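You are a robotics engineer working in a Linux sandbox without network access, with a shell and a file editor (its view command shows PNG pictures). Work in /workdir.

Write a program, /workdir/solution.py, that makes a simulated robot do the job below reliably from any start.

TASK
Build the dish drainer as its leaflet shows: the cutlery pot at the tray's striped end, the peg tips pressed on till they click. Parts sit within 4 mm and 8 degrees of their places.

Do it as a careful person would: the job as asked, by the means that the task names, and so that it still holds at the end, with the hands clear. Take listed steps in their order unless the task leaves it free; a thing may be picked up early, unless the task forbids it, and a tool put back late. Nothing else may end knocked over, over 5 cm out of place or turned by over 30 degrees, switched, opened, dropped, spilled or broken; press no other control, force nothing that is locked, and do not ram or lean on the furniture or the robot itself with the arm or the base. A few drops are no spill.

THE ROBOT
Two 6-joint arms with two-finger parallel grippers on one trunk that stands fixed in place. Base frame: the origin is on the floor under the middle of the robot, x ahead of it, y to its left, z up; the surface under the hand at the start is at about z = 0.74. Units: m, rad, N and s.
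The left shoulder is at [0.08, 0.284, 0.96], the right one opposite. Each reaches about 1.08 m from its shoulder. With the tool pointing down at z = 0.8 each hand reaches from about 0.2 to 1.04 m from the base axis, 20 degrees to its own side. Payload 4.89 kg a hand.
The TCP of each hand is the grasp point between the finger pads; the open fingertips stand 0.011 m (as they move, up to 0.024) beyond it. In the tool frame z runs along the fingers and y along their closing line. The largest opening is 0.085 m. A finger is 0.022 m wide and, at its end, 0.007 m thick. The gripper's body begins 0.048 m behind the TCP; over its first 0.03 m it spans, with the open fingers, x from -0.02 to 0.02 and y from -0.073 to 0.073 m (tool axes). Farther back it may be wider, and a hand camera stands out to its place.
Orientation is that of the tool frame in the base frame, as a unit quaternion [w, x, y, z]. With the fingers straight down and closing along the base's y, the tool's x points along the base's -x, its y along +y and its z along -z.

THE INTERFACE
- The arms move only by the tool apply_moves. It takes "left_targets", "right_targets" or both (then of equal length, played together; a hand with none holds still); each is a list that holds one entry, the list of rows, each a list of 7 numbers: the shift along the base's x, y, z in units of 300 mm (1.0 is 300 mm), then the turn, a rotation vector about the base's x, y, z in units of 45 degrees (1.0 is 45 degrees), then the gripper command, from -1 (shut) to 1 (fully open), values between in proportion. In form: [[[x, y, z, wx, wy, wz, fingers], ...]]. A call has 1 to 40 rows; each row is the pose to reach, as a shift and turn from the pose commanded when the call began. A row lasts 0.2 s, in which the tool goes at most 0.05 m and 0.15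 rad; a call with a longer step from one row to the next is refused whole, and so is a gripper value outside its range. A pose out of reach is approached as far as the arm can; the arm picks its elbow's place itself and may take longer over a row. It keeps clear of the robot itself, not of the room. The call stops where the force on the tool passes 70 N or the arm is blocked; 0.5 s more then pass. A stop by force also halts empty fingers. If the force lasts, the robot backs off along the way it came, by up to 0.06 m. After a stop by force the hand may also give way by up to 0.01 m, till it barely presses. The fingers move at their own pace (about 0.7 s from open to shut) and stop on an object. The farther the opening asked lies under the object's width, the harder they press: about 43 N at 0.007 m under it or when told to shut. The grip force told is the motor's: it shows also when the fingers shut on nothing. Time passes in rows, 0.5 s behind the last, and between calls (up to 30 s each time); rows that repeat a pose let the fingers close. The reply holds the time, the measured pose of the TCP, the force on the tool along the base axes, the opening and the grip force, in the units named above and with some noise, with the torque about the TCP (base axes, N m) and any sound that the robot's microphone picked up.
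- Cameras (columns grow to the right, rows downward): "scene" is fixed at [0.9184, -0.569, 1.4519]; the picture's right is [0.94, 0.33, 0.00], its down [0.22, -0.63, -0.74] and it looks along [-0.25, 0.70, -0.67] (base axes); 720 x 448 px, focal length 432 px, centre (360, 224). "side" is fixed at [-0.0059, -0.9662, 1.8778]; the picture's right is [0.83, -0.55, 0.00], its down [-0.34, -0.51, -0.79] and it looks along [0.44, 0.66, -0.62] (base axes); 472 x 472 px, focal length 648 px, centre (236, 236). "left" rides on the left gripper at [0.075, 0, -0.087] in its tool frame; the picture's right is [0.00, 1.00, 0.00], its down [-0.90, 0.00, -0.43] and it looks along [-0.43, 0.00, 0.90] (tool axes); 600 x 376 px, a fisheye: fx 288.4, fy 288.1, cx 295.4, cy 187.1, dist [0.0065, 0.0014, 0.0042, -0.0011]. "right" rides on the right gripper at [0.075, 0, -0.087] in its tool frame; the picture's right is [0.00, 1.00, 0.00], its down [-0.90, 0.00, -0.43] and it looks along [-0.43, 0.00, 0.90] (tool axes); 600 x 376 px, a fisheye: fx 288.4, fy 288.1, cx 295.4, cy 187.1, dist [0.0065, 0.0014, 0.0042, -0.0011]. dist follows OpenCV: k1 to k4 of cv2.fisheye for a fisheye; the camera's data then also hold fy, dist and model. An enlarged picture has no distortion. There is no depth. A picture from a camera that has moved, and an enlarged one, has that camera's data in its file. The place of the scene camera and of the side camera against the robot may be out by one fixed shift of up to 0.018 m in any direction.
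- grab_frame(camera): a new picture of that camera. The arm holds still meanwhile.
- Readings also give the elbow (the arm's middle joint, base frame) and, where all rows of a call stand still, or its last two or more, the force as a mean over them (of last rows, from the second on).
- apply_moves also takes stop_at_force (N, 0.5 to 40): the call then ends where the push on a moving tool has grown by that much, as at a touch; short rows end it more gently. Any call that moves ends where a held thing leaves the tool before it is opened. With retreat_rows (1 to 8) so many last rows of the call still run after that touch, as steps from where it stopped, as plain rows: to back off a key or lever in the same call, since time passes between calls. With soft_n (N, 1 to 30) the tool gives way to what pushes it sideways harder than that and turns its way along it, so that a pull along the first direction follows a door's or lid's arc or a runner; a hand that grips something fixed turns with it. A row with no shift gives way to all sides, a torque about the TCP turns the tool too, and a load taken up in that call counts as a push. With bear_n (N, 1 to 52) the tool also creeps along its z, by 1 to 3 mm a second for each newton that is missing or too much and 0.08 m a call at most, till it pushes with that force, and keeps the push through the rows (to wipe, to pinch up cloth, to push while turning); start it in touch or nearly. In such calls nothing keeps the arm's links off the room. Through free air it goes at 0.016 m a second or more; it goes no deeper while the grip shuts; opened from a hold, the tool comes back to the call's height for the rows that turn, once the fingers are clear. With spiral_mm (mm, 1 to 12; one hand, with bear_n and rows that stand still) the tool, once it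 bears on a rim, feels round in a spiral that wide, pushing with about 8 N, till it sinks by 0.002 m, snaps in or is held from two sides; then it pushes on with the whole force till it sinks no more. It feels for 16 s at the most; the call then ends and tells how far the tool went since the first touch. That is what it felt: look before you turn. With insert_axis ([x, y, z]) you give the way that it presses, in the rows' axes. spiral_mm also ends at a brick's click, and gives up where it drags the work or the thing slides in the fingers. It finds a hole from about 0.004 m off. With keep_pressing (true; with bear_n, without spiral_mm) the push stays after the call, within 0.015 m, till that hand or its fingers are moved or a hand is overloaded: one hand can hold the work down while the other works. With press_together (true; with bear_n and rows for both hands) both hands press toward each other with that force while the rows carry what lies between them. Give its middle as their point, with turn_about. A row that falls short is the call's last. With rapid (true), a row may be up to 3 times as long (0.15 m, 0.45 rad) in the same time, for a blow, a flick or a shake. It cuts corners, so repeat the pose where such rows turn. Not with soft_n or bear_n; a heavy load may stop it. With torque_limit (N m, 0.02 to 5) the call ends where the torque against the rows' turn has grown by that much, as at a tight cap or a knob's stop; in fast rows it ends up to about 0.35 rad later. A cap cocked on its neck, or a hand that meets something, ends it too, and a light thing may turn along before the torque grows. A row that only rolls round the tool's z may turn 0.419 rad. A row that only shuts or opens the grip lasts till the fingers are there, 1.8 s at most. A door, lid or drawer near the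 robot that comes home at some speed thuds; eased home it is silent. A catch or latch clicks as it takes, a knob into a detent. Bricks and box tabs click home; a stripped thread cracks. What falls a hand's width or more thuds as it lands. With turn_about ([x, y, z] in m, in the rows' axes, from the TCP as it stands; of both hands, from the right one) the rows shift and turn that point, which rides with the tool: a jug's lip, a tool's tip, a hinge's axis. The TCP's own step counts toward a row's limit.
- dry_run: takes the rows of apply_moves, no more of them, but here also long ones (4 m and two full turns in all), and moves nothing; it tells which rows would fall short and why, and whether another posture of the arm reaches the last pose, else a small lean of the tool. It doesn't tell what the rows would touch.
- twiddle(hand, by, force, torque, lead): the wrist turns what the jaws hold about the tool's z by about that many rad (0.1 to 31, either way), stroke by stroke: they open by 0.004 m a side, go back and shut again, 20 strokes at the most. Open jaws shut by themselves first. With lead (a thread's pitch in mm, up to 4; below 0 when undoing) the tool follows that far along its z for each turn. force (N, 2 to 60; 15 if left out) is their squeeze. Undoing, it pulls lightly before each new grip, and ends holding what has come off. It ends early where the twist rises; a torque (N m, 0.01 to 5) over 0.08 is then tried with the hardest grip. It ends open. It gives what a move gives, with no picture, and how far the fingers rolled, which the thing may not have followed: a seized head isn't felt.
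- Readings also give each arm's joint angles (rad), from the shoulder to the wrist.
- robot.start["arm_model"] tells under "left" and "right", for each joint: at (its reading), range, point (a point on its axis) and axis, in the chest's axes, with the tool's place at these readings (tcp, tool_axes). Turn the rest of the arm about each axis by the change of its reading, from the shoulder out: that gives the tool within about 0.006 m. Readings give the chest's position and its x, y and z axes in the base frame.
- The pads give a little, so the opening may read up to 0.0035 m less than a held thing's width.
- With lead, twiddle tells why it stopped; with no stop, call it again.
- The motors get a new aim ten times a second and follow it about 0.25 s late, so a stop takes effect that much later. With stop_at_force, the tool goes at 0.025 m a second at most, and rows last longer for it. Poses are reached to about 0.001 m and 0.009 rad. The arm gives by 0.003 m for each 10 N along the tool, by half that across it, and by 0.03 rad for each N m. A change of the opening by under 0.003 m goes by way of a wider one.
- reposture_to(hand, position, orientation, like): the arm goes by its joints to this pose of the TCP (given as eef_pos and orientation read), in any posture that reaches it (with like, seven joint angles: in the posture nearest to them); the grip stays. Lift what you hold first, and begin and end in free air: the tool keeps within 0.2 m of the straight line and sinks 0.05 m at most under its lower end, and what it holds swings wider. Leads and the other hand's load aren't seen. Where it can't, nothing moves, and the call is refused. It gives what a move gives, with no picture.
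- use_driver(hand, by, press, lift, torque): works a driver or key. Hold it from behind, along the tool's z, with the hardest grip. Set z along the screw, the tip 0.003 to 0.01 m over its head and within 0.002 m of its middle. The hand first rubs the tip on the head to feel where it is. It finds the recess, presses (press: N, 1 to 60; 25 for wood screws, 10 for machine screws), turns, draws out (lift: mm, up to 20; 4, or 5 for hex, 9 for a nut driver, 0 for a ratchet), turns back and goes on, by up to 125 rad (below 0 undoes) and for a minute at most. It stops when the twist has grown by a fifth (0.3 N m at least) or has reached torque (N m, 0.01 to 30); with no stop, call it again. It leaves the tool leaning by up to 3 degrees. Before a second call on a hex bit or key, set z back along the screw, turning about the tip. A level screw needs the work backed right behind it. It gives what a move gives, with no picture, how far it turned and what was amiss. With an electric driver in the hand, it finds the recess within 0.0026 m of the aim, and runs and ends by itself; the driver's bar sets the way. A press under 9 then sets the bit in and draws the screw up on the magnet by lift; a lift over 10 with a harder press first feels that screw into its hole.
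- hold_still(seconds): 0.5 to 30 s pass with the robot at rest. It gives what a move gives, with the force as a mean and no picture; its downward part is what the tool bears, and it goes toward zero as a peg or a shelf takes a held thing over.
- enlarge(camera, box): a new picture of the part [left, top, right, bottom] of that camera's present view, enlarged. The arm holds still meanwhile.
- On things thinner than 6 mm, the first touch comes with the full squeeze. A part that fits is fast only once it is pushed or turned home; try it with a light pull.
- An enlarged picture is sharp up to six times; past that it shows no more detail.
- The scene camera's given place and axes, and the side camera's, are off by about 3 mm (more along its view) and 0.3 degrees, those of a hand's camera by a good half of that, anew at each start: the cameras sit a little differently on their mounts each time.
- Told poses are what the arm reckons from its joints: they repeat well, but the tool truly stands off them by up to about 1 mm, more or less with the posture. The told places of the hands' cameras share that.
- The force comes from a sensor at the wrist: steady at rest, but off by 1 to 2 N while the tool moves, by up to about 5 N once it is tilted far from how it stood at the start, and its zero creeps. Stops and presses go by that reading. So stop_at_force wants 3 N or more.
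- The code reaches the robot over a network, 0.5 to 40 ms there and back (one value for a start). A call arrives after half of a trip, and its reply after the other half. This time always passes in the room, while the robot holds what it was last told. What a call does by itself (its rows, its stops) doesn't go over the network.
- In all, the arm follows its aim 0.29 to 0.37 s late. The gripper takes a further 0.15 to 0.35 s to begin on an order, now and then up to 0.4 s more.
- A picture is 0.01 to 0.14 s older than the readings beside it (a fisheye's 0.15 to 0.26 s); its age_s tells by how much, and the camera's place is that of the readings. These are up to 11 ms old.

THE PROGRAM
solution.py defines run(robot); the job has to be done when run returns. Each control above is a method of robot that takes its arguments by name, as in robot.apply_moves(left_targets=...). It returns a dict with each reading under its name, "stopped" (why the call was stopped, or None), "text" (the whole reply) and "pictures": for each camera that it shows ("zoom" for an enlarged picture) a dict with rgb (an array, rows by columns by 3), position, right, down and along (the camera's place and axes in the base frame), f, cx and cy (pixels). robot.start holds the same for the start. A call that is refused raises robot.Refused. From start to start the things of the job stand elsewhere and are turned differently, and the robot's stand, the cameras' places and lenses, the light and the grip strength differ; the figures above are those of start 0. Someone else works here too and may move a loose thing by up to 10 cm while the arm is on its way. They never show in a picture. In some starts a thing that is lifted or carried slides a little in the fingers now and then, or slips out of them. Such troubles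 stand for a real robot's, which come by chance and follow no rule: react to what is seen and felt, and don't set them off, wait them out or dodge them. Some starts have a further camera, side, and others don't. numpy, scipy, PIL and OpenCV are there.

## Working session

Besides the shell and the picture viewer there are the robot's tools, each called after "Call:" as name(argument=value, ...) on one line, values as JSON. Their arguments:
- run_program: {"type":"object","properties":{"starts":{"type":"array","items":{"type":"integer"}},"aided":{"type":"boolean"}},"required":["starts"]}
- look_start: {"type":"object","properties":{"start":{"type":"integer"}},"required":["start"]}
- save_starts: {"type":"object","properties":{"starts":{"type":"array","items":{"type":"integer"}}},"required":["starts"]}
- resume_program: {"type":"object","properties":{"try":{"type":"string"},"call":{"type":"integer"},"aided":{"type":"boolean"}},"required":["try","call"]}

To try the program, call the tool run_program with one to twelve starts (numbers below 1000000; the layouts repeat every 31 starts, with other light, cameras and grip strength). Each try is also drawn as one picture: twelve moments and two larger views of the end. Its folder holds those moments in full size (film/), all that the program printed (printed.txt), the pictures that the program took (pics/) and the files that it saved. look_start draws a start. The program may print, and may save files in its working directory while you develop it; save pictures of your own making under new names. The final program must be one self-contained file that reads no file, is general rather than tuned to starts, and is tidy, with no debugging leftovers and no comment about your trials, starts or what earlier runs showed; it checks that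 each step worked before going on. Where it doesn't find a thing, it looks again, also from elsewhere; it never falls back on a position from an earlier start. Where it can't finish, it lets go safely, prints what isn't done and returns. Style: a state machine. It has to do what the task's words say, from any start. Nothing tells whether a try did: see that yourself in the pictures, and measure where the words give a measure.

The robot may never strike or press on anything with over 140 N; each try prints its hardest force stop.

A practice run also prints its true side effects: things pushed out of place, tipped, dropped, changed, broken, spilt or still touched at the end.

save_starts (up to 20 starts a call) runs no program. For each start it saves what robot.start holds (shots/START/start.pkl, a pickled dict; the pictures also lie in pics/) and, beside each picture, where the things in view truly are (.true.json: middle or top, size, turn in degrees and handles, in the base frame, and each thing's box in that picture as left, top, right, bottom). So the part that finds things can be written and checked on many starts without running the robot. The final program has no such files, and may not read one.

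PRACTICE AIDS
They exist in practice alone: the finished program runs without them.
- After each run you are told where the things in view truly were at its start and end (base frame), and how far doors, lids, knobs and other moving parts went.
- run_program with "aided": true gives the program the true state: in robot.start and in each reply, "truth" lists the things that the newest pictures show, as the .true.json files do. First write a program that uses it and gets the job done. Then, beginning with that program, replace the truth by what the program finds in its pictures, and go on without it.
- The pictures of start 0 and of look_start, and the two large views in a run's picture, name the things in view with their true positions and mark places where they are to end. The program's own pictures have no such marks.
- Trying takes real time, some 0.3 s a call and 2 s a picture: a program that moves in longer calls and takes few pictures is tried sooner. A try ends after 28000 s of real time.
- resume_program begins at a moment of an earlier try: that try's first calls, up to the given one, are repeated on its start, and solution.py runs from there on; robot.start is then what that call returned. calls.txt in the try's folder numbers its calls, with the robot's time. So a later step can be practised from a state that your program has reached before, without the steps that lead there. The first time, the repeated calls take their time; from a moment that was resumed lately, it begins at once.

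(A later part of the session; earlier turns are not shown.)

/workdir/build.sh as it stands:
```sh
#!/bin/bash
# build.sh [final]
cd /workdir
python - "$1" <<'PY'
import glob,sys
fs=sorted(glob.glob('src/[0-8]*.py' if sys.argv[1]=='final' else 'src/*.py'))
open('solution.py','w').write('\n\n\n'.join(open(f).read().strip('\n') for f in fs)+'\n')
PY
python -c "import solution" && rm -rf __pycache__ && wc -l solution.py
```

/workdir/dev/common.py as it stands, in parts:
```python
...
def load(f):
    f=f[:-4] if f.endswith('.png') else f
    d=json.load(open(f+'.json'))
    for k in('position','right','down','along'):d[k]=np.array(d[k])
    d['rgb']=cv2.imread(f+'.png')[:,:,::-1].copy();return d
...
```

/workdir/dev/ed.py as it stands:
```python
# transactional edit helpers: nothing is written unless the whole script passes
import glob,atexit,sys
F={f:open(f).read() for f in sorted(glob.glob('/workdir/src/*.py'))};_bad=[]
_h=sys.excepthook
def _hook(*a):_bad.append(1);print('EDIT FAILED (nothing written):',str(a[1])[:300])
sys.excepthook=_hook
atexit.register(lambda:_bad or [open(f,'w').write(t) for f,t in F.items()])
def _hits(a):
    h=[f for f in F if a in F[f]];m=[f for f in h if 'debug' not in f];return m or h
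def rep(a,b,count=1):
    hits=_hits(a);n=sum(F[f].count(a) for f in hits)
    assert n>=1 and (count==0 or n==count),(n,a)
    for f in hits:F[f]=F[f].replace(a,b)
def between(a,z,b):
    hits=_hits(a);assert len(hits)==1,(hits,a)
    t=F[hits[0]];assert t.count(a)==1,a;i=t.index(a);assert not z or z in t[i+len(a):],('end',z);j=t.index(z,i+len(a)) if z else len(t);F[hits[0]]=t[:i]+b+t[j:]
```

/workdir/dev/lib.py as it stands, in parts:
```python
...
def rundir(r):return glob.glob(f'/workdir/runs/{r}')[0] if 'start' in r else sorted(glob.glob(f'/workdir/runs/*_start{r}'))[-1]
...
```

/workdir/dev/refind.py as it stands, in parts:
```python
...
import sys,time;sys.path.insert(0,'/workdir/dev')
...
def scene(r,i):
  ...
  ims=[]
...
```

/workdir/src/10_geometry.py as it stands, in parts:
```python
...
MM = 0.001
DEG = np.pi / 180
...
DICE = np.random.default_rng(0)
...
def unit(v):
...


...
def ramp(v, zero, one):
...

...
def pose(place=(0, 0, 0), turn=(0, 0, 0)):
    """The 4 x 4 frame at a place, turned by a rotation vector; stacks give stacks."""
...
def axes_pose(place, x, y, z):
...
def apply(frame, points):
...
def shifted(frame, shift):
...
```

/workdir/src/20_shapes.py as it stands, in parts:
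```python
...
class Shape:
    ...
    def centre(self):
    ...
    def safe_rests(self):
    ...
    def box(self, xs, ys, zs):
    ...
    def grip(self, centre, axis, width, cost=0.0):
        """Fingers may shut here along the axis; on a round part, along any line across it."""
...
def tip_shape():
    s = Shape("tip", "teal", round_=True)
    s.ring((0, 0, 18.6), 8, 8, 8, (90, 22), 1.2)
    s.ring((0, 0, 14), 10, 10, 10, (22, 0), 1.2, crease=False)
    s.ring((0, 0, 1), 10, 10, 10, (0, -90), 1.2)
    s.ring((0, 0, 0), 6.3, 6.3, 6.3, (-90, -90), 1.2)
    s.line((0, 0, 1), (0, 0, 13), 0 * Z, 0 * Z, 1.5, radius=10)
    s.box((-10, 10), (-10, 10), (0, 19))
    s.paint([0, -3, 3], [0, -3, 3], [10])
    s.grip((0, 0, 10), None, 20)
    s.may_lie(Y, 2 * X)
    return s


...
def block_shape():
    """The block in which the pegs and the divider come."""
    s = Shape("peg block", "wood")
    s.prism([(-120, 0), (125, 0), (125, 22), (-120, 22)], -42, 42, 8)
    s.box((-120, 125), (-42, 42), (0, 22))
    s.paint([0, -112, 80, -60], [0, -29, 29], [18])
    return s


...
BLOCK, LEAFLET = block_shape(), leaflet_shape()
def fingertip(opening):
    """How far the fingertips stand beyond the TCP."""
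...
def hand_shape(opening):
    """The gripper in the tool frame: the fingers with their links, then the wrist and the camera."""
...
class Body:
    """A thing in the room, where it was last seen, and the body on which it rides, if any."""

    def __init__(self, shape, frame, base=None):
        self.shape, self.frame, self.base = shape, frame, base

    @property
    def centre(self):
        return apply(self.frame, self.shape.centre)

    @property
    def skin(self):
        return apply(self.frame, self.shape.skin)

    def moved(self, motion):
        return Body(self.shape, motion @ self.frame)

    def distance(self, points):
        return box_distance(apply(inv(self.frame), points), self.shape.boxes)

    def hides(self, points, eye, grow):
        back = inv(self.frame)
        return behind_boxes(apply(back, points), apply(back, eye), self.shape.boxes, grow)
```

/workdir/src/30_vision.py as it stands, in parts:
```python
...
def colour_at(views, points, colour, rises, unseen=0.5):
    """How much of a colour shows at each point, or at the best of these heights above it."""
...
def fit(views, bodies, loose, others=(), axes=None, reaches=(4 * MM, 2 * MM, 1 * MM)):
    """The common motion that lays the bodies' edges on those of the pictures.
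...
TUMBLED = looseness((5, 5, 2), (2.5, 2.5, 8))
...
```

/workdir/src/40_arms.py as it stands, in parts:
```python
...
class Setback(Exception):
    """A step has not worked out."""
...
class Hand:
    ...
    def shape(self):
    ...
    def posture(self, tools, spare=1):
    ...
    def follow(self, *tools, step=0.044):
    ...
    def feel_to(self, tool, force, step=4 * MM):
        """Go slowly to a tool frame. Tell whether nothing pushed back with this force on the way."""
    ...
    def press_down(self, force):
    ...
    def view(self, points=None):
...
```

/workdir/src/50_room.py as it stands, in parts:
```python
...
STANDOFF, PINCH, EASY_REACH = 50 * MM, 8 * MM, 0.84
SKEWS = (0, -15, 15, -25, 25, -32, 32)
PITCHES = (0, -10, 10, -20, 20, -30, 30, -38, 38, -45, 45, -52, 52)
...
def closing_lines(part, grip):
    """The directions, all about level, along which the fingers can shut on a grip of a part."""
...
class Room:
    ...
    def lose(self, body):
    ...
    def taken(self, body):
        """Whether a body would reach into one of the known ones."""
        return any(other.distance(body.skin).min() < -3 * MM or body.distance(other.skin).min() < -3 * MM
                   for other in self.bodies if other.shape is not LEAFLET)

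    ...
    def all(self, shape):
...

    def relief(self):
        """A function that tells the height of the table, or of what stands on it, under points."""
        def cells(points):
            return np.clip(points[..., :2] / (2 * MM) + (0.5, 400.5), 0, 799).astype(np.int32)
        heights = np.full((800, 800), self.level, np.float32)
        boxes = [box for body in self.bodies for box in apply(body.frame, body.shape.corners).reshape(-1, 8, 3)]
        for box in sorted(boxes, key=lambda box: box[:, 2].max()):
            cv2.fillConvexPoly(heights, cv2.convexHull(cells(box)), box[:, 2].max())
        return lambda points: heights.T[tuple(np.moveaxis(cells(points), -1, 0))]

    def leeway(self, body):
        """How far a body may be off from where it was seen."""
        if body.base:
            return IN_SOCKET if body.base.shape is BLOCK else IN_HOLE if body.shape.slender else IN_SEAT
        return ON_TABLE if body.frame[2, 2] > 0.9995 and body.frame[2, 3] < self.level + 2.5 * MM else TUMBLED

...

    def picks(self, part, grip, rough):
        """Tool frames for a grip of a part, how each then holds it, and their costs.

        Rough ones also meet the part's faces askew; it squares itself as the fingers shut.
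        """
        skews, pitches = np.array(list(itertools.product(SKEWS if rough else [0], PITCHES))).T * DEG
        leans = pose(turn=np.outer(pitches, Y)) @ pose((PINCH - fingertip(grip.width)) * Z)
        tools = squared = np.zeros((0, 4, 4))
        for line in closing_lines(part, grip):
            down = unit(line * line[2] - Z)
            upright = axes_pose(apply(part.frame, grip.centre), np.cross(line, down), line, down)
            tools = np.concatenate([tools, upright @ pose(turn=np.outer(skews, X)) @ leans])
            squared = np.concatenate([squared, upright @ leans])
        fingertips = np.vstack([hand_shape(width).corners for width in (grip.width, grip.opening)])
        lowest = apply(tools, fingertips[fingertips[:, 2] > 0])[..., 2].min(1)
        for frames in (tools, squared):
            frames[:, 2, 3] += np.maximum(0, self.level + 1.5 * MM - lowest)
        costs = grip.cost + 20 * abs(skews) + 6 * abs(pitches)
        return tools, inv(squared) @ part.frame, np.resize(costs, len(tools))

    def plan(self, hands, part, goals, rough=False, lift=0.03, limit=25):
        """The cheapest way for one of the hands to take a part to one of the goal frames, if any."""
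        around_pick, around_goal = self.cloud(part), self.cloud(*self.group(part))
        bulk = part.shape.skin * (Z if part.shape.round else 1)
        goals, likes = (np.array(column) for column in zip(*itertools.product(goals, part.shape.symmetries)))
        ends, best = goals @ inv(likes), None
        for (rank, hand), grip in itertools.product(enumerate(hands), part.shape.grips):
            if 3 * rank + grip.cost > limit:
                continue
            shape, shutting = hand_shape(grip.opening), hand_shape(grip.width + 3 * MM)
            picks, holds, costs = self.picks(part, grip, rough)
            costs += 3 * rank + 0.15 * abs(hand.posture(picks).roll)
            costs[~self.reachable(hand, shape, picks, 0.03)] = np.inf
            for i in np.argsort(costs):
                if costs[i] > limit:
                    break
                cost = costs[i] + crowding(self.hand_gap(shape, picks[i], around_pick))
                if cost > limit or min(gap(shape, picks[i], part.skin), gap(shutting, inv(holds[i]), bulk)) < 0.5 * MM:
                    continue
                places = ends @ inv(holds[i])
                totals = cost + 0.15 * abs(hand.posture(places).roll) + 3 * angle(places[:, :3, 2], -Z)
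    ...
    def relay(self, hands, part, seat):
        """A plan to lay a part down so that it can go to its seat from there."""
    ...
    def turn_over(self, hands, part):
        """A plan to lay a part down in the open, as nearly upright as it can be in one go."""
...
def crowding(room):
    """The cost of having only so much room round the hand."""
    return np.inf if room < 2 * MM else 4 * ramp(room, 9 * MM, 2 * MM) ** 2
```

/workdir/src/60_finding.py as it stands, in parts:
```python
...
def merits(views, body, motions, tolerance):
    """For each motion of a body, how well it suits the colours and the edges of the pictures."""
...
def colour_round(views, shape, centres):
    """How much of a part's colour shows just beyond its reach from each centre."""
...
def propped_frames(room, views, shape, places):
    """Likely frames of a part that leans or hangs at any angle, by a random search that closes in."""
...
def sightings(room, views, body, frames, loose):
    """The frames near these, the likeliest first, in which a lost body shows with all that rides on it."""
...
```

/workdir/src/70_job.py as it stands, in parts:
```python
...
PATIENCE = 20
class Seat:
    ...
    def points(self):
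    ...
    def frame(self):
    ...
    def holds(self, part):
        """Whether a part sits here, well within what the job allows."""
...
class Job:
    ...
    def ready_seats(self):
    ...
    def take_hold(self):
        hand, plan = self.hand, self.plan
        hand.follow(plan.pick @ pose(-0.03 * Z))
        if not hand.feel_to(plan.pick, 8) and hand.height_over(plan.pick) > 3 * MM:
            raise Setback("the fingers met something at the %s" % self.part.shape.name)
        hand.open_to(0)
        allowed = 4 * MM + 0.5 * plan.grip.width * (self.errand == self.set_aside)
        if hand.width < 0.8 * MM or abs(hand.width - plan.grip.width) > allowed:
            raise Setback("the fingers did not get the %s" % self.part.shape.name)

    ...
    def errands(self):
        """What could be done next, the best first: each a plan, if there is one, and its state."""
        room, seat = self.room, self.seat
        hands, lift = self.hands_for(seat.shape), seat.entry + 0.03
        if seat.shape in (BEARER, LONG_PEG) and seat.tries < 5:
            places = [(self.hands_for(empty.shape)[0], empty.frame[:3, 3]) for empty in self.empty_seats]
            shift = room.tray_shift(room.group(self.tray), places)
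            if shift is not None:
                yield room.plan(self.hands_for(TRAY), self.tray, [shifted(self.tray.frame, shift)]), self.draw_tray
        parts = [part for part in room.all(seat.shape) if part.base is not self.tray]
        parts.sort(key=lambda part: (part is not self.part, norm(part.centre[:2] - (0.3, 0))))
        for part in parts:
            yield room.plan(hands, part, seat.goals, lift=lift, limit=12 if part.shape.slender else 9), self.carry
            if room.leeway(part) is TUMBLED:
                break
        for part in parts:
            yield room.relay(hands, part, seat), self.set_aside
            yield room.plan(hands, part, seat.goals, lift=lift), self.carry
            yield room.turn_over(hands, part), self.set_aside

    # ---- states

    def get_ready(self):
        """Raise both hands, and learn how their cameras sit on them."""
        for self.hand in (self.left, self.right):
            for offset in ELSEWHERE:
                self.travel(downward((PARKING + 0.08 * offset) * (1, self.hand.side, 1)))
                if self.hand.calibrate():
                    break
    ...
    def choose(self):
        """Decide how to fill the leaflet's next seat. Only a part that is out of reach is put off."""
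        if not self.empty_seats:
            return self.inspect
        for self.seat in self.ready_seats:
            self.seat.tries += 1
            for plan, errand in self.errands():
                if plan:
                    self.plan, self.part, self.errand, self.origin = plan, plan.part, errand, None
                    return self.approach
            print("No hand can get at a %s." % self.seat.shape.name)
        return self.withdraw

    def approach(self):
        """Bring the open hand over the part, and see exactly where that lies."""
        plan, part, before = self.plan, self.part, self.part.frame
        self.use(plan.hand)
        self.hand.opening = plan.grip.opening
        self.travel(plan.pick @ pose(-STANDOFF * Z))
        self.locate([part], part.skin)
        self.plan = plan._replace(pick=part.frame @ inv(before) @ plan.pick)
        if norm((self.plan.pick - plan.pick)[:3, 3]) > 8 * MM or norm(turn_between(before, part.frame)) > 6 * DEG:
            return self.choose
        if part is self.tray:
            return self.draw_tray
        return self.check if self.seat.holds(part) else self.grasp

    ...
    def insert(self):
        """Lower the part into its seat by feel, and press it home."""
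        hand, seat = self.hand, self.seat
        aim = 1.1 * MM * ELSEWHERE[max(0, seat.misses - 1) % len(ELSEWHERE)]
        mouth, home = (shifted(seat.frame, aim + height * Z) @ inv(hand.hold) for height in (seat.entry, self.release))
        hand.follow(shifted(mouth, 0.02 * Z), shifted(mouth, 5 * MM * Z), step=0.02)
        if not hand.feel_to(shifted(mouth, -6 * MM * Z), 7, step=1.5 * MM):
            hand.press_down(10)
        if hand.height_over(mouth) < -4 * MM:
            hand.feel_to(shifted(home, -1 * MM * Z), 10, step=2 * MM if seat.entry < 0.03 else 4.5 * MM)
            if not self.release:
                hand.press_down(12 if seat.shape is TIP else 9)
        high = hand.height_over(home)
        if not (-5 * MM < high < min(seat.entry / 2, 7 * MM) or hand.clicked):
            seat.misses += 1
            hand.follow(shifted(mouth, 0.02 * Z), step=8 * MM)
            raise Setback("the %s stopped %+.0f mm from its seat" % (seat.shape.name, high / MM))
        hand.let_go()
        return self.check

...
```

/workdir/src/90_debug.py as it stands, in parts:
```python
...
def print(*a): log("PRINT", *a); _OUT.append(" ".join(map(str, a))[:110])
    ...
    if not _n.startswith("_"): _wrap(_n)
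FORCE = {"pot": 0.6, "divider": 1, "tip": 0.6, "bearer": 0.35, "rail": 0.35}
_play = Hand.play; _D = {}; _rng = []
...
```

```bash
cd /workdir && export OMP_NUM_THREADS=1 && cat > /tmp/w.py <<'E'
import sys;sys.path.insert(0,'/workdir/dev')
from refind import *
for a,c in [('1:12',(706,-201,767)),('21:11',(719,-128,770))]:
    r,i=a.split(':');room,views,body,res=scene(r,int(i));c=np.array(c)*MM;shape=body.shape
    places=room.places(body.centre)
    spots = np.vstack([places[::3] + height * Z for height in np.arange(0, 0.15, 5 * MM)])
    n=lambda s:(len(s),(norm(s-c,axis=1)<0.01).sum())
    print(n(spots))
    spots = spots[colour_at(views, spots, shape.colour, [0], 0) > 0.6];print(n(spots))
    spots = spots[sum(colour_at([view], spots, shape.colour, [0], 0) for view in views) > 1.5];print(n(spots))
    spots = spots[colour_round(views, shape, spots) < 0.55];print(n(spots))
    for other in room.bodies:
        spots = spots[other.distance(spots) > 0]
    print(n(spots))
    F=propped_frames(room,views,shape,places)
    for f in F:
        b=Body(shape,f);ft=fit(views,[b],TUMBLED,room.bodies,reaches=(6*MM,3*MM,2*MM))
        print((b.centre*1000).round(),'%.2f'%merits(views,Body(shape,shape.safe_rests[0]),(f@inv(shape.safe_rests[0]))[None],3*MM)[0],'%.2f %d'%(ft.share,ft.seen),room.taken(b.moved(ft.motion)))
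E
python /tmp/w.py
```

```text
(122670, np.int64(19))
(7379, np.int64(11))
(4032, np.int64(11))
(4009, np.int64(11))
(3841, np.int64(11))
[ 883. -124.  798.] 1.12 0.49 273 False
[ 870. -124.  813.] 1.07 0.48 273 False
[ 890. -124.  796.] 1.09 0.51 265 False
[ 865. -125.  817.] 1.10 0.47 274 False
[ 859. -125.  821.] 1.08 0.43 272 False
[ 853. -126.  833.] 1.09 0.44 272 False
[551.  66. 759.] 1.07 0.59 199 False
[547.  69. 753.] 1.01 0.60 190 False
[534.  62. 764.] 1.02 0.69 193 False
[ 920. -121.  776.] 1.03 0.47 247 False
[ 924. -121.  780.] 1.03 0.47 228 False
[ 921. -121.  758.] 1.01 0.44 275 False
[582.  67. 766.] 1.15 0.60 270 False
[573.  68. 761.] 1.11 0.63 263 False
[579.  70. 757.] 1.15 0.57 264 False
[ 911. -121.  751.] 1.01 0.43 267 False
[ 915. -121.  754.] 1.00 0.44 274 False
[ 914. -121.  746.] 0.99 0.41 265 False
[ 895. -124.  811.] 1.06 0.46 226 False
[ 900. -123.  819.] 1.03 0.42 218 False
[ 898. -123.  816.] 1.02 0.40 231 False
[ 811. -130.  882.] 1.13 0.43 204 False
[ 812. -130.  874.] 1.14 0.41 228 False
[ 813. -129.  873.] 1.10 0.44 228 False
(122730, np.int64(16))
(10891, np.int64(15))
(5521, np.int64(15))
(3975, np.int64(15))
(3936, np.int64(15))
[888. -31. 804.] 1.00 0.41 267 False
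[893. -21. 798.] 0.99 0.43 317 False
[896. -31. 798.] 0.98 0.45 334 False
[850. -48. 843.] 1.03 0.51 183 False
[868. -67. 828.] 1.00 0.48 237 False
[888. -38. 806.] 0.97 0.52 354 False
[822.  -7. 854.] 0.89 0.56 116 False
[856.  -8. 832.] 0.73 0.38 173 False
[871.  -1. 838.] 0.86 0.26 131 False
[ 495. -211.  831.] 0.58 0.00 185 False
[915. -48. 780.] 1.03 0.47 356 False
[918. -54. 777.] 1.03 0.51 349 False
[915. -56. 780.] 1.02 0.49 367 False
[513. 108. 747.] 1.18 0.89 183 False
[514. 106. 737.] 1.18 0.97 156 False
[516. 102. 735.] 1.17 0.89 185 False
[839. -35. 859.] 0.99 0.35 145 False
[830. -37. 871.] 0.98 0.43 112 False
[841. -27. 851.] 0.87 0.64 193 False
[ 725. -118.  760.] 1.02 0.32 223 False
[ 722. -112.  767.] 1.01 0.34 270 False
[ 719. -116.  784.] 0.95 0.41 304 False
[ 615. -207.  759.] 0.52 0.21 378 False
[ 610. -204.  770.] 0.53 0.19 337 False
[ 618. -189.  746.] 0.48 0.24 407 False
```

```bash
cd /workdir && export OMP_NUM_THREADS=1 && cd dev && python - <<'E'
from ed import *
between('def propped_frames','def sightings','''def propped_frames(room, views, shape, places):
    """Likely frames of a part that leans or hangs at any angle, by a random search that closes in."""
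    spots = np.vstack([places[::3] + height * Z for height in np.arange(0, 0.15, 5 * MM)])
    spots = spots[colour_at(views, spots, shape.colour, [0], 0) > 0.6]
    spots = spots[sum(colour_at([view], spots, shape.colour, [0], 0) for view in views) > 1.5]
    spots = spots[colour_round(views, shape, spots) < 0.55]
    for other in room.bodies:
        spots = spots[other.distance(spots) > 0.04 * (other.shape is LEAFLET)]
    spots = spots[spots[:, 2] > room.relief()(spots) - 0.03]
    body, frames = Body(shape, shape.safe_rests[0]), []
    if not len(spots):
        return frames

    def ranked(motions, tolerance):
        sunk = ramp(apply(motions, apply(body.frame, shape.corners))[..., 2].min(1) - room.level, -tolerance, -0.03)
        return motions[np.argsort(2 * sunk - sum(merits([view], body, motions, tolerance) for view in views))]

    pool = pose(DICE.choice(spots, 60000), Rotation.random(60000, DICE).as_rotvec()) @ pose(-body.centre)
    pool = ranked(pool, 7 * MM)[:3000]
    while len(pool) and len(frames) < 24:
        near = norm(apply(pool, body.centre[None])[:, 0] - apply(pool[0], body.centre), axis=1) < 0.04
        motions, pool = pool[near], pool[~near]
        for spread in (6 * MM, 5 * MM, 4 * MM, 3 * MM, 2 * MM):
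            shifts, turns = DICE.normal(0, spread / 2, (2, 3000, 3))
            jolts = pose(body.centre + shifts, 4 * turns / norm(shape.size)) @ pose(-body.centre)
            motions = ranked(DICE.choice(motions[:60], 3000) @ jolts, spread)
        frames += list(motions[[0, 10, 40]] @ body.frame)
    return frames


''')
E
cd .. && time python dev/refind.py 1:12 21:11 12:11 10:11 20:16 20:10
```

```text
1:12 divider 4 5s [545.  73. 750.] 0.69 [547.  69. 757.] 0.76 [803. -92. 811.] 0.65
21:11 divider 3 5s [ 710. -124.  782.] 0.75 [ 710. -124.  782.] 0.75 [ 710. -124.  782.] 0.75
12:11 divider 6 5s [ 858. -169.  766.] 0.95 [ 858. -169.  766.] 0.96 [ 858. -169.  766.] 0.96
10:11 divider 9 5s [631. -36. 869.] 0.93 [631. -36. 869.] 0.92 [631. -36. 869.] 0.92
20:16 divider 3 5s [435. -16. 750.] 1.00 [435. -16. 750.] 1.00 [435. -16. 750.] 1.00
20:10 pot 0 8s
real	0m34.241s
user	0m33.589s
sys	0m0.640s
```

View /workdir/view/a.png

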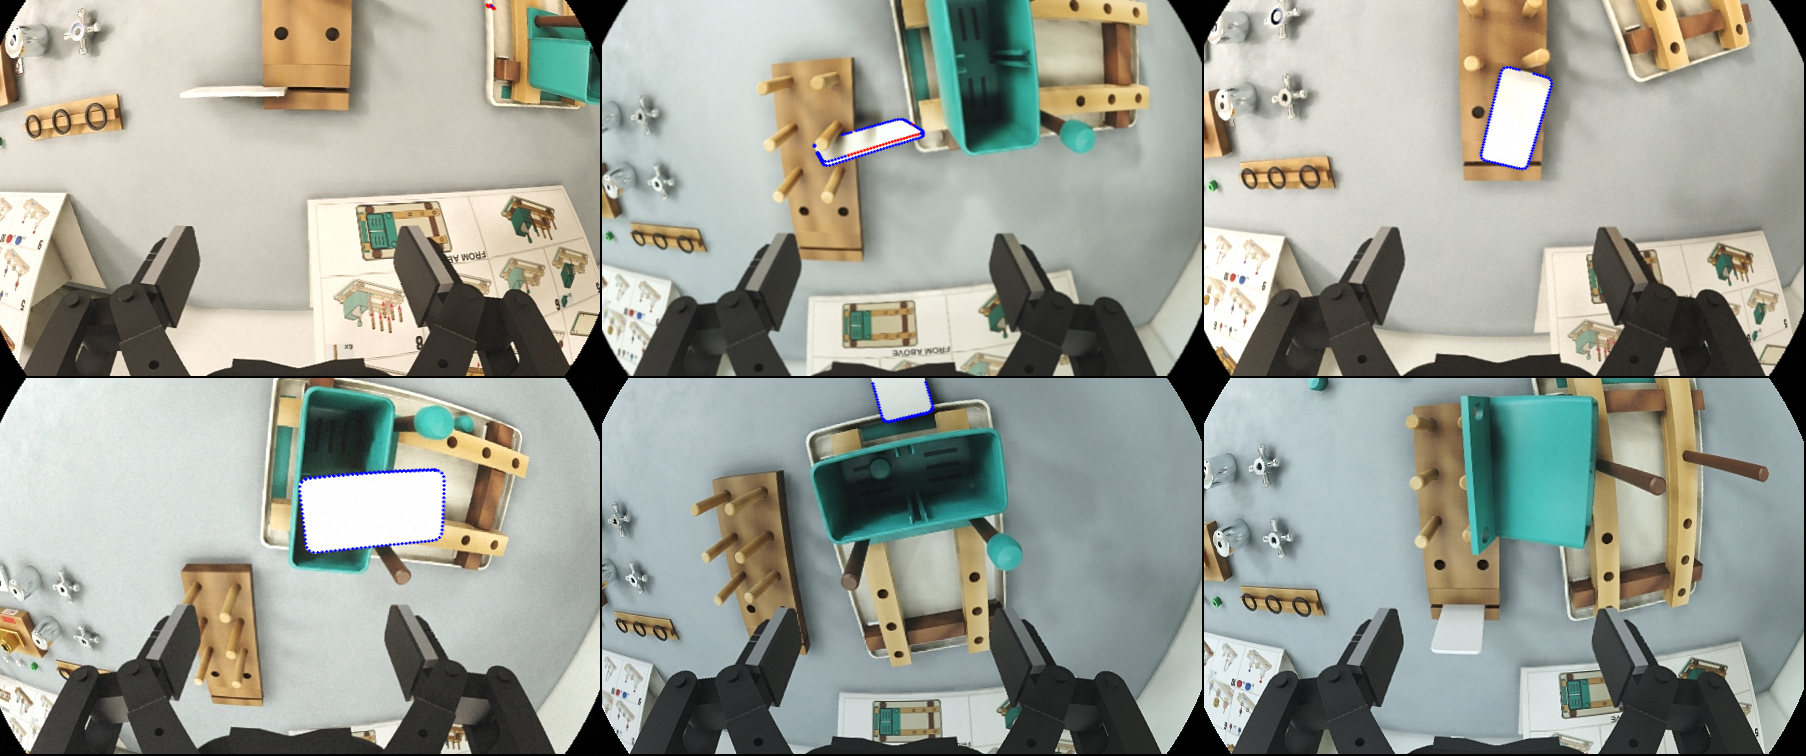

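```bash
cd /workdir && export OMP_NUM_THREADS=1 && cd dev && python - <<'E'
from ed import *
between('def propped_frames','def sightings','''def coloured_spots(room, views, shape, places):
    """The free points over these places at which several views show a patch of a part's colour."""
    spots = np.vstack([places[::3] + height * Z for height in np.arange(0, 0.15, 5 * MM)])
    spots = spots[colour_at(views, spots, shape.colour, [0], 0) > 0.6]
    spots = spots[sum(colour_at([view], spots, shape.colour, [0], 0) for view in views) > 1.5]
    spots = spots[colour_round(views, shape, spots) < 0.55]
    for other in room.bodies:
        spots = spots[other.distance(spots) > 0.04 * (other.shape is LEAFLET)]
    hidden = sum(np.any([other.hides(spots, view.eye, 0) for other in room.bodies], 0) for view in views)
    return spots[hidden < len(views) - 1]


def propped_frames(room, views, shape, places):
    """Likely frames of a part that leans or hangs at any angle, by a random search that closes in."""
    spots, frames = coloured_spots(room, views, shape, places), []
    for body in [Body(shape, rest) for rest in shape.rests if len(spots)]:
        def ranked(motions, tolerance):
            lowest = apply(motions @ body.frame, shape.corners)[..., 2].min(1)
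            merit = sum(merits([view], body, motions, tolerance) for view in views)
            return motions[np.argsort(2 * ramp(room.level - lowest, tolerance, 0.03) - merit)]

        pool = (pose(DICE.choice(spots, 80000), np.outer(DICE.uniform(-np.pi, np.pi, 80000), Z))
                @ pose(turn=DICE.normal(0, 0.7, (80000, 3)) * (1, 1, 0)) @ pose(-body.centre))
        pool = ranked(pool, 7 * MM)[:3000]
        for _ in range(6):
            near = norm(apply(pool - pool[0], body.centre[None])[:, 0], axis=1) < 0.04
            motions, pool = pool[near], pool[~near | near.all()]
            for spread in (6 * MM, 5 * MM, 4 * MM, 3 * MM, 2 * MM):
                shifts, turns = DICE.normal(0, spread / 2, (2, 3000, 3))
                jolts = pose(body.centre + shifts, 4 * turns / norm(shape.size)) @ pose(-body.centre)
                motions = ranked(DICE.choice(motions[:60], 3000) @ jolts, spread)
            frames += list(motions[[0, 20]] @ body.frame)
    return frames


''')
E
cd .. && time python dev/refind.py 1:12 21:11 12:11 10:11 20:16 20:10
```

```text
1:12 divider 3 8s [ 885. -101.  744.] 0.85 [ 885. -101.  744.] 0.87 [904. -87. 775.] 0.48
21:11 divider 2 8s [ 710. -124.  782.] 0.75 [ 712. -123.  781.] 0.67
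12:11 divider 6 8s [ 858. -169.  765.] 0.98 [ 858. -169.  765.] 0.98 [ 672. -101.  775.] 0.84
10:11 divider 2 9s [631. -36. 869.] 0.92 [631. -36. 869.] 0.92
20:16 divider 4 13s [435. -16. 750.] 1.00 [435. -16. 750.] 1.00 [435. -16. 750.] 1.00
20:10 pot 2 51s [ 613. -116.  794.] 0.63 [ 596. -106.  823.] 0.62
real	1m39.228s
user	1m34.941s
sys	0m3.781s
```

```bash
cd /workdir && export OMP_NUM_THREADS=1 && cat > /tmp/w.py <<'E'
import sys;sys.path.insert(0,'/workdir/dev')
from refind import *
for a,c in [('1:12',(706,-201,767))]:
    r,i=a.split(':');room,views,body,res=scene(r,int(i));c=np.array(c)*MM;shape=body.shape
    places=room.places(body.centre)
    sp=coloured_spots(room,views,shape,places);print(len(sp),(norm(sp-c,axis=1)<0.01).sum())
    print([(b.frame[:3,3]*1000).round() for b in room.all(LEAFLET)])
    F=propped_frames(room,views,shape,places)
    for f in F[::2]:
        b=Body(shape,f);ft=fit(views,[b],TUMBLED,room.bodies,reaches=(6*MM,3*MM,2*MM))
        print((b.centre*1000).round(),f[:3,1].round(2),[round(merits([v],Body(shape,shape.safe_rests[0]),(f@inv(shape.safe_rests[0]))[None],3*MM)[0],2) for v in views],'%.2f %d'%(ft.share,ft.seen),room.taken(b.moved(ft.motion)))
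    f=axes_pose(c,Z,X,Y)@pose(-shape.centre);b=Body(shape,f);ft=fit(views,[b],TUMBLED,room.bodies,reaches=(6*MM,3*MM,2*MM));f=ft.motion@f
    print('true',[round(merits([v],Body(shape,shape.safe_rests[0]),(f@inv(shape.safe_rests[0]))[None],t*MM)[0],2) for t in(3,7) for v in views],'%.2f %d'%(ft.share,ft.seen),room.taken(b.moved(ft.motion)))
E
python /tmp/w.py
```

```text
978 11
[array([826.,  88., 740.])]
[901. -89. 775.] [ 0.35  0.94 -0.02] [np.float64(0.33), np.float64(0.58), np.float64(0.61)] 0.64 58 False
[ 884. -100.  764.] [-0.58  0.81  0.02] [np.float64(0.4), np.float64(0.6), np.float64(0.64)] 0.46 146 False
[ 822. -113.  804.] [ 0.18  0.95 -0.26] [np.float64(0.49), np.float64(0.55), np.float64(0.47)] 0.25 367 False
[ 822. -109.  877.] [ 0.09  0.99 -0.07] [np.float64(0.36), np.float64(0.57), np.float64(0.54)] 0.56 200 False
[848. -65. 846.] [0.61 0.25 0.76] [np.float64(0.42), np.float64(0.58), np.float64(0.78)] 0.40 227 False
[ 835. -112.  851.] [-0.29 -0.96 -0.07] [np.float64(0.36), np.float64(0.63), np.float64(0.61)] 0.35 279 False
[ 897. -123.  766.] [ 0.05 -1.   -0.03] [np.float64(0.59), np.float64(1.26), np.float64(0.66)] 0.45 295 False
[ 823. -116.  825.] [-0.13 -0.99  0.1 ] [np.float64(0.34), np.float64(0.78), np.float64(1.23)] 0.39 318 False
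[ 885. -100.  744.] [-0.03 -0.05  1.  ] [np.float64(0.64), np.float64(0.8), np.float64(0.75)] 0.84 139 False
[ 709. -204.  770.] [ 0.99 -0.04  0.12] [np.float64(0.73), np.float64(1.12), np.float64(0.78)] 0.96 359 True
[ 920. -121.  802.] [ 0.08 -1.    0.  ] [np.float64(0.31), np.float64(1.15), np.float64(0.63)] 0.44 225 False
[639.  72. 760.] [-0.09  0.81  0.58] [np.float64(0.72), np.float64(1.05), np.float64(0.8)] 0.54 264 False
true [np.float64(0.75), np.float64(0.94), np.float64(0.7), np.float64(0.59), np.float64(0.66), np.float64(0.57)] 0.96 359 True
```

View /workdir/view/a.png

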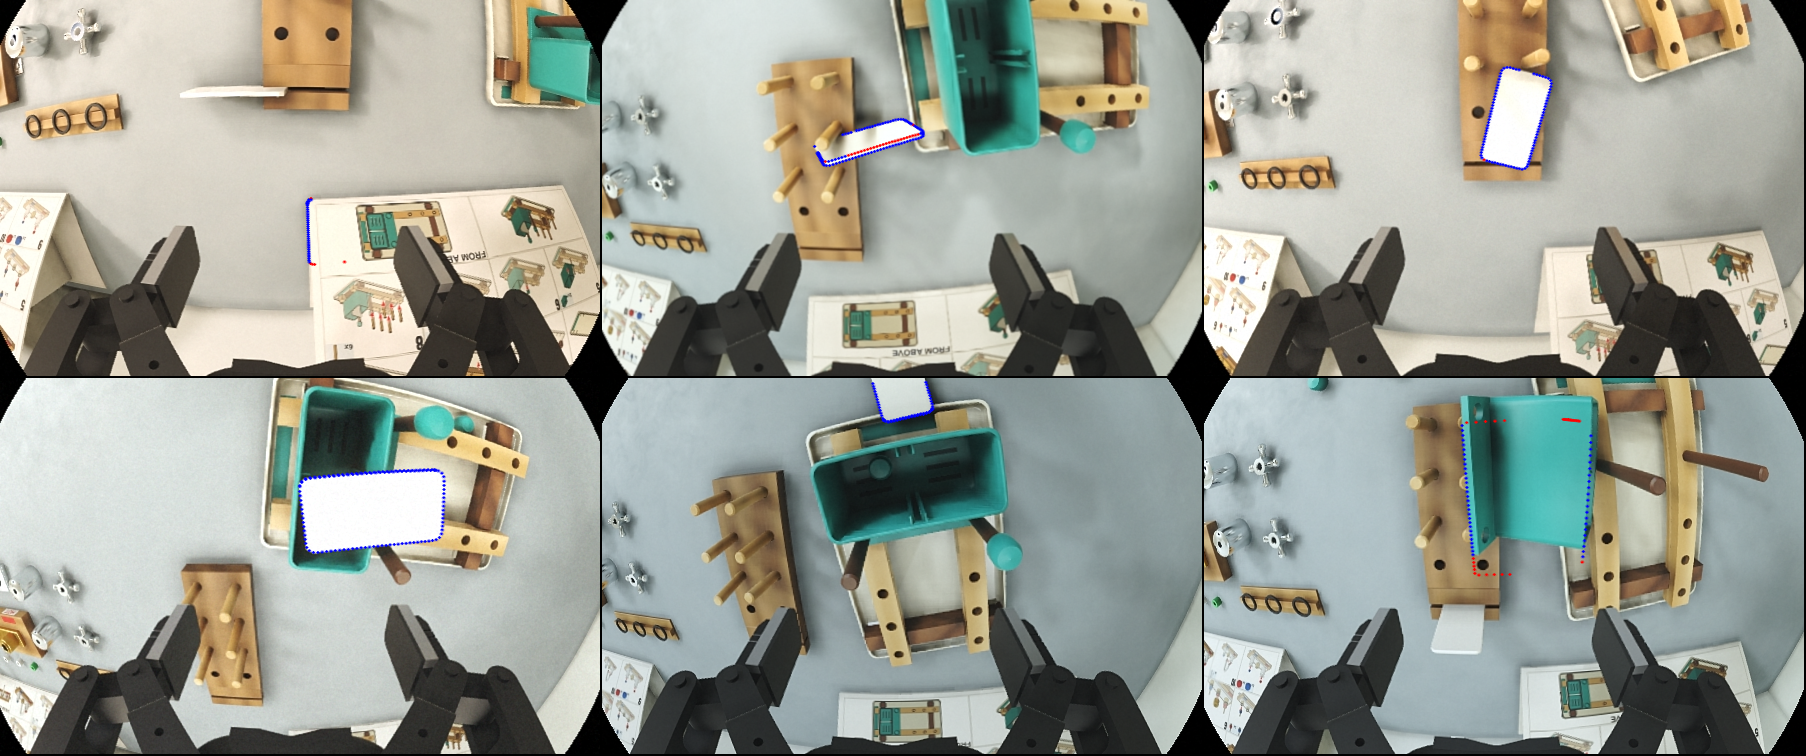

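```bash
cd /workdir && export OMP_NUM_THREADS=1 && cd dev && python - <<'E'
from ed import *
rep('''    s.box((-120, 125), (-42, 42), (0, 22))
''','''    for xs in ((-120, 102.5), (107.5, 125)):
        s.box(xs, (-42, 42), (0, 22))
''')
E
cd .. && cat > /tmp/w.py <<'E'
import sys;sys.path.insert(0,'/workdir/dev')
from refind import *
for a in ['20:10']:
    r,i=a.split(':');room,views,body,res=scene(r,int(i));shape=body.shape
    tr=pickle.load(open(rundir(r)+'/sightings.pkl','rb'))[int(i)][-1];print([t for t in tr if t['name']=='cutlery pot'])
    places=room.places(body.centre)
    sp=coloured_spots(room,views,shape,places);print(len(sp),sp.mean(0)*1000)
    F=propped_frames(room,views,shape,places)
    for f in F[::2]:
        b=Body(shape,f);ft=fit(views,[b],TUMBLED,room.bodies,reaches=(6*MM,3*MM,2*MM))
        if ft.share>0.5:print((b.centre*1000).round(),f[:3,2].round(2),'%.2f %d'%(ft.share,ft.seen),room.taken(b.moved(ft.motion)))
E
python /tmp/w.py; python dev/refind.py 1:12
```

```text
[{'name': 'cutlery pot', 'centre': [0.595, -0.107, 0.81], 'size': [0.091, 0.124, 0.085], 'yaw': 103.0, 'tilt': 67, 'foot_top_z': [0.747, 0.874]}]
7121 [ 589.52 -108.35  802.69]
[ 594. -108.  811.] [-0.    0.93  0.38] 0.93 623 True
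[ 595. -108.  811.] [-0.    0.93  0.38] 0.93 623 True
[591. -96. 783.] [ 0.01 -0.94 -0.34] 0.82 268 True
[596. -82. 779.] [ 0.02 -0.82 -0.56] 0.67 277 True
[ 594. -118.  795.] [-0.07  0.01 -1.  ] 0.73 321 True
1:12 divider 5 13s [ 707. -201.  768.] 0.96 [ 707. -201.  768.] 0.96 [ 885. -101.  744.] 0.85
```

```bash
cd /workdir && export OMP_NUM_THREADS=1 && cat > /tmp/w.py <<'E'
import sys;sys.path.insert(0,'/workdir/dev')
from refind import *
room,views,body,res=scene('20',10);shape=body.shape
z=unit(np.array([0,.93,.38]));x=np.cross(X,z)
for s in(1,-1):
  f=axes_pose(np.array([594,-108,811])*MM,s*x,np.cross(z,s*x),z)@pose(-shape.centre)
  b=Body(shape,f);ft=fit(views,[b],TUMBLED,room.bodies,reaches=(6*MM,3*MM,2*MM));b=b.moved(ft.motion);print(ft.share)
  for o in room.bodies:
    d=o.distance(b.skin);e=b.distance(o.skin)
    if min(d.min(),e.min())<0:print(o.shape.name,d.min()*1000,(d<-3*MM).mean(),e.min()*1000,(e<-3*MM).mean())
E
python /tmp/w.py
```

```text
0.45744063775935523
short peg -1.2029208936871154 0.0 -2.7780916762203955 0.0
short peg -2.8077048655901162 0.0 -2.2888869801244716 0.0
short peg -1.9881876671321523 0.0 -1.799682284028492 0.0
0.9315338899812262
short peg -3.113814162029044 0.0009900990099009901 -2.6478968752012277 0.0
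short peg -1.6505196225118317 0.0 -2.7363645077534695 0.0
short peg -2.4815907340871997 0.0 -2.8142160243993244 0.0
rail -0.44712754315131065 0.0 -0.9338159881510967 0.0
bearer -0.19652258535210812 0.0 -1.2107616205877283 0.0
```

```bash
cd /workdir && export OMP_NUM_THREADS=1 && cd dev && python - <<'E'
from ed import *
rep('''        return any(other.distance(body.skin).min() < -3 * MM or body.distance(other.skin).min() < -3 * MM
''','''        return any(min(other.distance(body.skin).min(), body.distance(other.skin).min()) < -5 * MM
''')
between('''        parts = [part for part in room.all(seat.shape) if part.base is not self.tray]''','''    # ---- states''','''        for _, parts in itertools.groupby(self.spare_parts, lambda part: room.leeway(part) is TUMBLED):
            parts = list(parts)
            for part in parts:
                yield room.plan(hands, part, seat.goals, lift=lift, limit=12 if part.shape.slender else 9), self.carry
            for part in parts:
                yield room.relay(hands, part, seat), self.set_aside
                yield room.plan(hands, part, seat.goals, lift=lift), self.carry
                yield room.turn_over(hands, part), self.set_aside

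''')
rep('''    @property
    def missing(self):''','''    @property
    def spare_parts(self):
        """The parts that could fill the present seat: first one that is in it, or was last handled."""
        parts = [part for part in self.room.all(self.seat.shape) if part.base is not self.tray]
        return sorted(parts, key=lambda part: (not self.seat.holds(part), part is not self.part,
                                               norm(part.centre[:2] - (0.3, 0))))

    @property
    def missing(self):''')
between('''        """Decide how to fill the leaflet's next seat.''','''    def approach''','''        """Decide how to fill the leaflet's next seat. Only a part that stays out of reach is put off."""
        if not self.ready_seats:
            return self.withdraw if self.empty_seats else self.inspect
        seat = self.seat = self.ready_seats[0]
        seat.tries += 1
        for plan, errand in self.errands():
            if plan:
                self.plan, self.part, self.errand, self.origin = plan, plan.part, errand, None
                return self.approach
        seat.tries += 1
        if seat.tries > PATIENCE / 3:
            self.seats.sort(key=lambda other: other is seat)
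        self.room.lose(self.spare_parts[0])
        raise Setback("no hand can get at the %s" % seat.shape.name)

''')
rep('''        hand.follow(shifted(mouth, 0.02 * Z), shifted(mouth, 5 * MM * Z), step=0.02)
        if not hand.feel_to(shifted(mouth, -6 * MM * Z), 7, step=1.5 * MM):
            hand.press_down(10)
''','''        hand.follow(shifted(mouth, 0.02 * Z), step=0.02)
        if hand.feel_to(shifted(mouth, 4 * MM * Z), 7) and not hand.feel_to(shifted(mouth, -6 * MM * Z), 7, 1.5 * MM):
            hand.press_down(10)
''')
E
cd .. && (timeout 560 python dev/drops.py "[7,9]" 16 > /tmp/d1.txt 2>&1 & timeout 560 python dev/drops.py "[6]" 16 > /tmp/d2.txt 2>&1; wait); cat /tmp/d1.txt /tmp/d2.txt
```

```text
  7 0 L23 rest1 z4 tilt0 intray NOPLAN
  7 8 L29 rest2 z4 tilt0 intray NOPLAN
  7 11 L22 rest2 z22 tilt0 NOPLAN
  7 12 L29 rest1 z48 tilt0 intray NOPLAN
tip 12 / 16 361s
  9 2 L16 rest1 z22 tilt0 NOPLAN
  9 6 L11 rest1 z22 tilt0 NOPLAN
  9 9 L25 rest1 z9 tilt26 NOPLAN
  9 10 L6 rest1 z22 tilt0 NOPLAN
  9 11 L14 rest1 z22 tilt0 NOPLAN
  9 13 L8 rest1 z13 tilt0 intray NOPLAN
  9 15 L10 rest1 z22 tilt0 NOPLAN
divider 9 / 16 128s
  6 5 L6 rest4 z0 tilt0 NOPLAN
  6 15 L1 rest4 z0 tilt0 NOPLAN
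pot 14 / 16 100s
```

```bash
cd /workdir && export OMP_NUM_THREADS=1 && cd dev && python - <<'E'
from ed import *
between('''    def relief(self):''','''    def leeway''','''    def relief(self, *ignored):
        """A function that tells the height of the table, or of what stands on it, under points."""
        def cells(points):
            return np.clip(points[..., :2] / MM + (0.5, 800.5), 0, 1599).astype(np.int32)
        heights = np.full((1600, 1600), self.level, np.float32)
        boxes = [box for body in self.bodies if body not in ignored
                 for box in apply(body.frame, body.shape.corners).reshape(-1, 8, 3)]
        for box in sorted(boxes, key=lambda box: box[:, 2].max()):
            cv2.fillConvexPoly(heights, cv2.convexHull(cells(box)), box[:, 2].max())
        return lambda points: heights.T[tuple(np.moveaxis(cells(points), -1, 0))]

''')
between('''    def picks(self, part, grip, rough):''','''    def plan(''','''    def picks(self, part, grip, rough):
        """Tool frames for a grip of a part, how each then holds it, and their costs.

        Rough ones also meet the part askew or off its middle; it squares itself as the fingers shut.
        """
        skews, pitches = np.array(list(itertools.product(SKEWS if rough else [0], PITCHES))).T * DEG
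        leans = pose(turn=np.outer(pitches, Y)) @ pose((PINCH - fingertip(grip.width)) * Z)
        centre, costs = apply(part.frame, grip.centre), np.zeros(0)
        tools = squared = np.zeros((0, 4, 4))
        for line, play in itertools.product(closing_lines(part, grip), (0, 0.5, 1, 1) if rough else [0]):
            down = unit(line * line[2] - Z)
            upright = axes_pose(centre, np.cross(line, down), line, down)
            aside, twist = DICE.uniform(-play, play, (2, len(leans)))
            askew = pose(np.outer(aside, 5 * MM * Y), np.outer(skews, X) + np.outer(twist, 12 * DEG * Z))
            tools, squared = np.concatenate([tools, upright @ askew @ leans]), np.concatenate([squared, upright @ leans])
            costs = np.r_[costs, grip.cost + 20 * abs(skews) + 6 * abs(pitches) + 2 * play]
        fingertips = np.vstack([hand_shape(width).corners for width in (grip.width, grip.opening)])
        fingertips = apply(tools, fingertips[fingertips[:, 2] > 0])
        rise = np.maximum(0, (self.relief(part)(fingertips) - fingertips[..., 2]).max(1) + 1.5 * MM)
        costs[fingertips[..., 2].min(1) + rise > centre[2] + 0.5 * MM] = np.inf
        rise = pose(np.outer(rise, Z)) if len(rise) else np.eye(4)
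        return rise @ tools, inv(rise @ squared) @ part.frame, costs

''')
rep('return np.inf if room < 2 * MM else 4 * ramp(room, 9 * MM, 2 * MM) ** 2','return np.inf if room < 1.2 * MM else 4 * ramp(room, 9 * MM, 2 * MM) ** 2 + 5 * ramp(room, 2 * MM, 1.2 * MM)')
rep('''    s.grip((0, 0, 10), None, 20)
''','''    s.grip((0, 0, 10), None, 20)
    s.grip((0, 0, 9.5), Z, 19, 6)
''')
E
cd .. && (timeout 570 python dev/drops.py "[9]" 16 v > /tmp/d1.txt 2>&1 & timeout 570 python dev/drops.py "[7]" 16 v > /tmp/d2.txt 2>&1; wait); cat /tmp/d1.txt /tmp/d2.txt
```

```text
  9 0 L20 rest1 z-1 tilt19 carry:r c9
  9 1 L7 rest1 z32 tilt42 carry:r c6
  9 2 L16 rest1 z22 tilt0 set_a:r c5 carry:r c10
  9 3 L30 rest1 z-1 tilt25 carry:r c7
  9 4 L24 rest1 z-2 tilt19 carry:r c10
  9 5 L19 rest1 z0 tilt0 set_a:r c3 carry:r c10
  9 6 L11 rest1 z22 tilt0 carry:r c12
  9 7 L26 rest1 z-3 tilt42 set_a:r c6 carry:r c11
  9 8 L4 rest1 z32 tilt42 carry:r c6
  9 9 L25 rest1 z9 tilt26 set_a:r c22 carry:r c10
  9 10 L6 rest1 z22 tilt0 set_a:r c5 carry:r c10
  9 11 L14 rest1 z22 tilt0 set_a:r c5 carry:r c10
  9 12 L3 rest1 z-1 tilt25 carry:r c7
  9 13 L8 rest1 z13 tilt0 intray set_a:r c21 carry:r c10
  9 14 L5 rest1 z-1 tilt25 carry:r c8
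  9 15 L10 rest1 z22 tilt0 set_a:r c6 carry:r c10
divider 16 / 16 86s
  7 0 L23 rest1 z4 tilt0 intray NOPLAN
  7 1 L29 rest2 z0 tilt0 set_a:r c0 set_a:r c6 carry:r c7
  7 2 L5 rest1 z0 tilt0 carry:r c7
  7 3 L6 rest1 z0 tilt0 carry:r c7
  7 4 L3 rest2 z0 tilt0 set_a:r c0 set_a:r c6 carry:r c7
  7 5 L5 rest1 z0 tilt0 set_a:r c16 carry:r c0
  7 6 L13 rest2 z0 tilt0 set_a:r c0 set_a:r c6 carry:r c7
  7 7 L15 rest0 z13 tilt0 intray carry:r c6
  7 8 L29 rest2 z4 tilt0 intray NOPLAN
  7 9 L6 rest1 z22 tilt0 set_a:r c15 carry:r c6
  7 10 L28 rest0 z0 tilt0 carry:r c0
  7 11 L22 rest2 z4 tilt0 intray NOPLAN
  7 12 L29 rest1 z42 tilt0 intray NOPLAN
  7 13 L4 rest1 z0 tilt0 carry:r c7
```

```bash
cd /workdir && export OMP_NUM_THREADS=1 && (timeout 570 python dev/sim.py "range(16)" > /tmp/d1.txt 2>&1 & timeout 570 python dev/sim.py "range(16,31)" > /tmp/d2.txt 2>&1; wait); cat /tmp/d1.txt /tmp/d2.txt | cut -c1-170
```

```text
0 16 tray[-22.  -3.] bear:l30°c6 RELAY rail:l0°c0 RELAY rail:l0°c0 divi:r10°c2 5s
1 16 bear:l30°c6 3s
2 16 tray[-8. -1.] tray[-10.   0.] bear:l30°c7 5s
3 16 tray[-20.  -8.] bear:l20°c5 divi:r10°c5 3s
4 16 tray[-10.  -1.] bear:l30°c7 4s
5 16 tray[-18.   3.] bear:l30°c6 divi:r10°c5 4s
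6 16 bear:l0°c2 bear:l30°c7 3s
7 16 tray[-20.  -6.] bear:l30°c5 RELAY rail:l25°c9 divi:r10°c5 4s
8 16 tray[-10.  -1.] bear:l20°c5 pot:r10°c7 3s
9 16 tray[-20.  -3.] RELAY bear:l18°c7 RELAY rail:l0°c0 RELAY rail:l27°c10 long:r10°c2 divi:r10°c5 4s
10 16 tray[-26.  -2.] bear:l30°c7 bear:l10°c3 divi:r10°c5 4s
11 16 tray[-20.  -4.] bear:l38°c8 3s
12 16 tray[-16.  -8.] bear:l20°c5 3s
13 16 tray[-2. -3.] bear:l10°c2 bear:l10°c3 4s
14 16 tray[-14.  -5.] bear:l20°c5 divi:r10°c5 3s
15 16 tray[-2.  0.] bear:l20°c5 tray[-18.   0.] 5s
16 16 tray[-14.  -3.] 3s
17 16 tray[-16.   2.] bear:l10°c3 bear:l30°c7 divi:r10°c5 shor:r10°c2 shor:r10°c2 6s
18 16 tray[-18.   0.] bear:l10°c2 RELAY rail:l0°c0 divi:r10°c2 5s
19 16 tray[-22.  -7.] bear:l20°c5 RELAY rail:l15°c5 4s
20 16 tray[-6. -2.] bear:l30°c7 bear:l10°c2 4s
21 16 tray[-6. -1.] tray[-12.   0.] pot:r10°c2 6s
22 16 tray[-20.  -1.] bear:l20°c5 4s
23 16 tray[-8. -3.] bear:l10°c2 bear:l30°c7 4s
24 16 tray[-6. -7.] bear:l30°c7 4s
25 16 tray[-20. -11.] bear:l45°c8 long:r10°c2 long:r10°c2 pot:r10°c2 divi:r20°c6 3s
26 16 tray[-24.   0.] bear:l38°c8 pot:r10°c2 4s
27 16 tray[-16.  -1.] bear:l20°c5 rail:r20°c7 RELAY rail:l0°c0 pot:r20°c4 divi:r10°c5 4s
28 16 tray[-4. -5.] bear:l30°c6 rail:r0°c3 4s
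29 16 tray[-4. -2.] bear:l10°c2 4s
30 16 tray[-6. -5.] bear:l20°c5 tray[-12.   0.] 4s
```

```bash
cd /workdir && export OMP_NUM_THREADS=1 && cd dev && python - <<'E'
from ed import *
rep('''        self.shape, self.frame, self.base = shape, frame, base
''','''        self.shape, self.frame, self.base = shape, frame, base
        self.tried_picks = []
''')
rep('''            costs += 3 * rank + 0.15 * abs(hand.posture(picks).roll)
''','''            repeats = sum(norm((picks - tried) * (1, 1, 1, 30), axis=(1, 2)) < 0.45 for tried in part.tried_picks)
            costs += 3 * rank + 2.5 * repeats + 0.15 * abs(hand.posture(picks).roll)
''')
rep('''        hand, plan = self.hand, self.plan
        hand.follow(plan.pick @ pose(-0.03 * Z))''','''        hand, plan = self.hand, self.plan
        self.part.tried_picks.append(plan.pick)
        hand.follow(plan.pick @ pose(-0.03 * Z))''')
rep('FORCE = {"pot": 0.6, "divider": 1, "tip": 0.6, "bearer": 0.35, "rail": 0.35}','FORCE = {"pot": 0.7, "divider": 1, "tip": 0.3}')
E
cd .. && ./build.sh && python dev/sim.py "[0,9]" && cp -r src dev/bak/src_012 && df -h /workdir | tail -1 && du -sh runs
```

```text
1932 solution.py
0 16 tray[-22.  -3.] bear:l30°c6 RELAY rail:l0°c0 RELAY rail:l0°c0 divi:r10°c2 3s
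9 16 tray[-20.  -3.] RELAY bear:l18°c7 RELAY rail:l0°c0 RELAY rail:l27°c10 long:r10°c2 divi:r10°c5 3s
/dev/vda        252G  6.4G   75G   8% /
4.9G	runs
```

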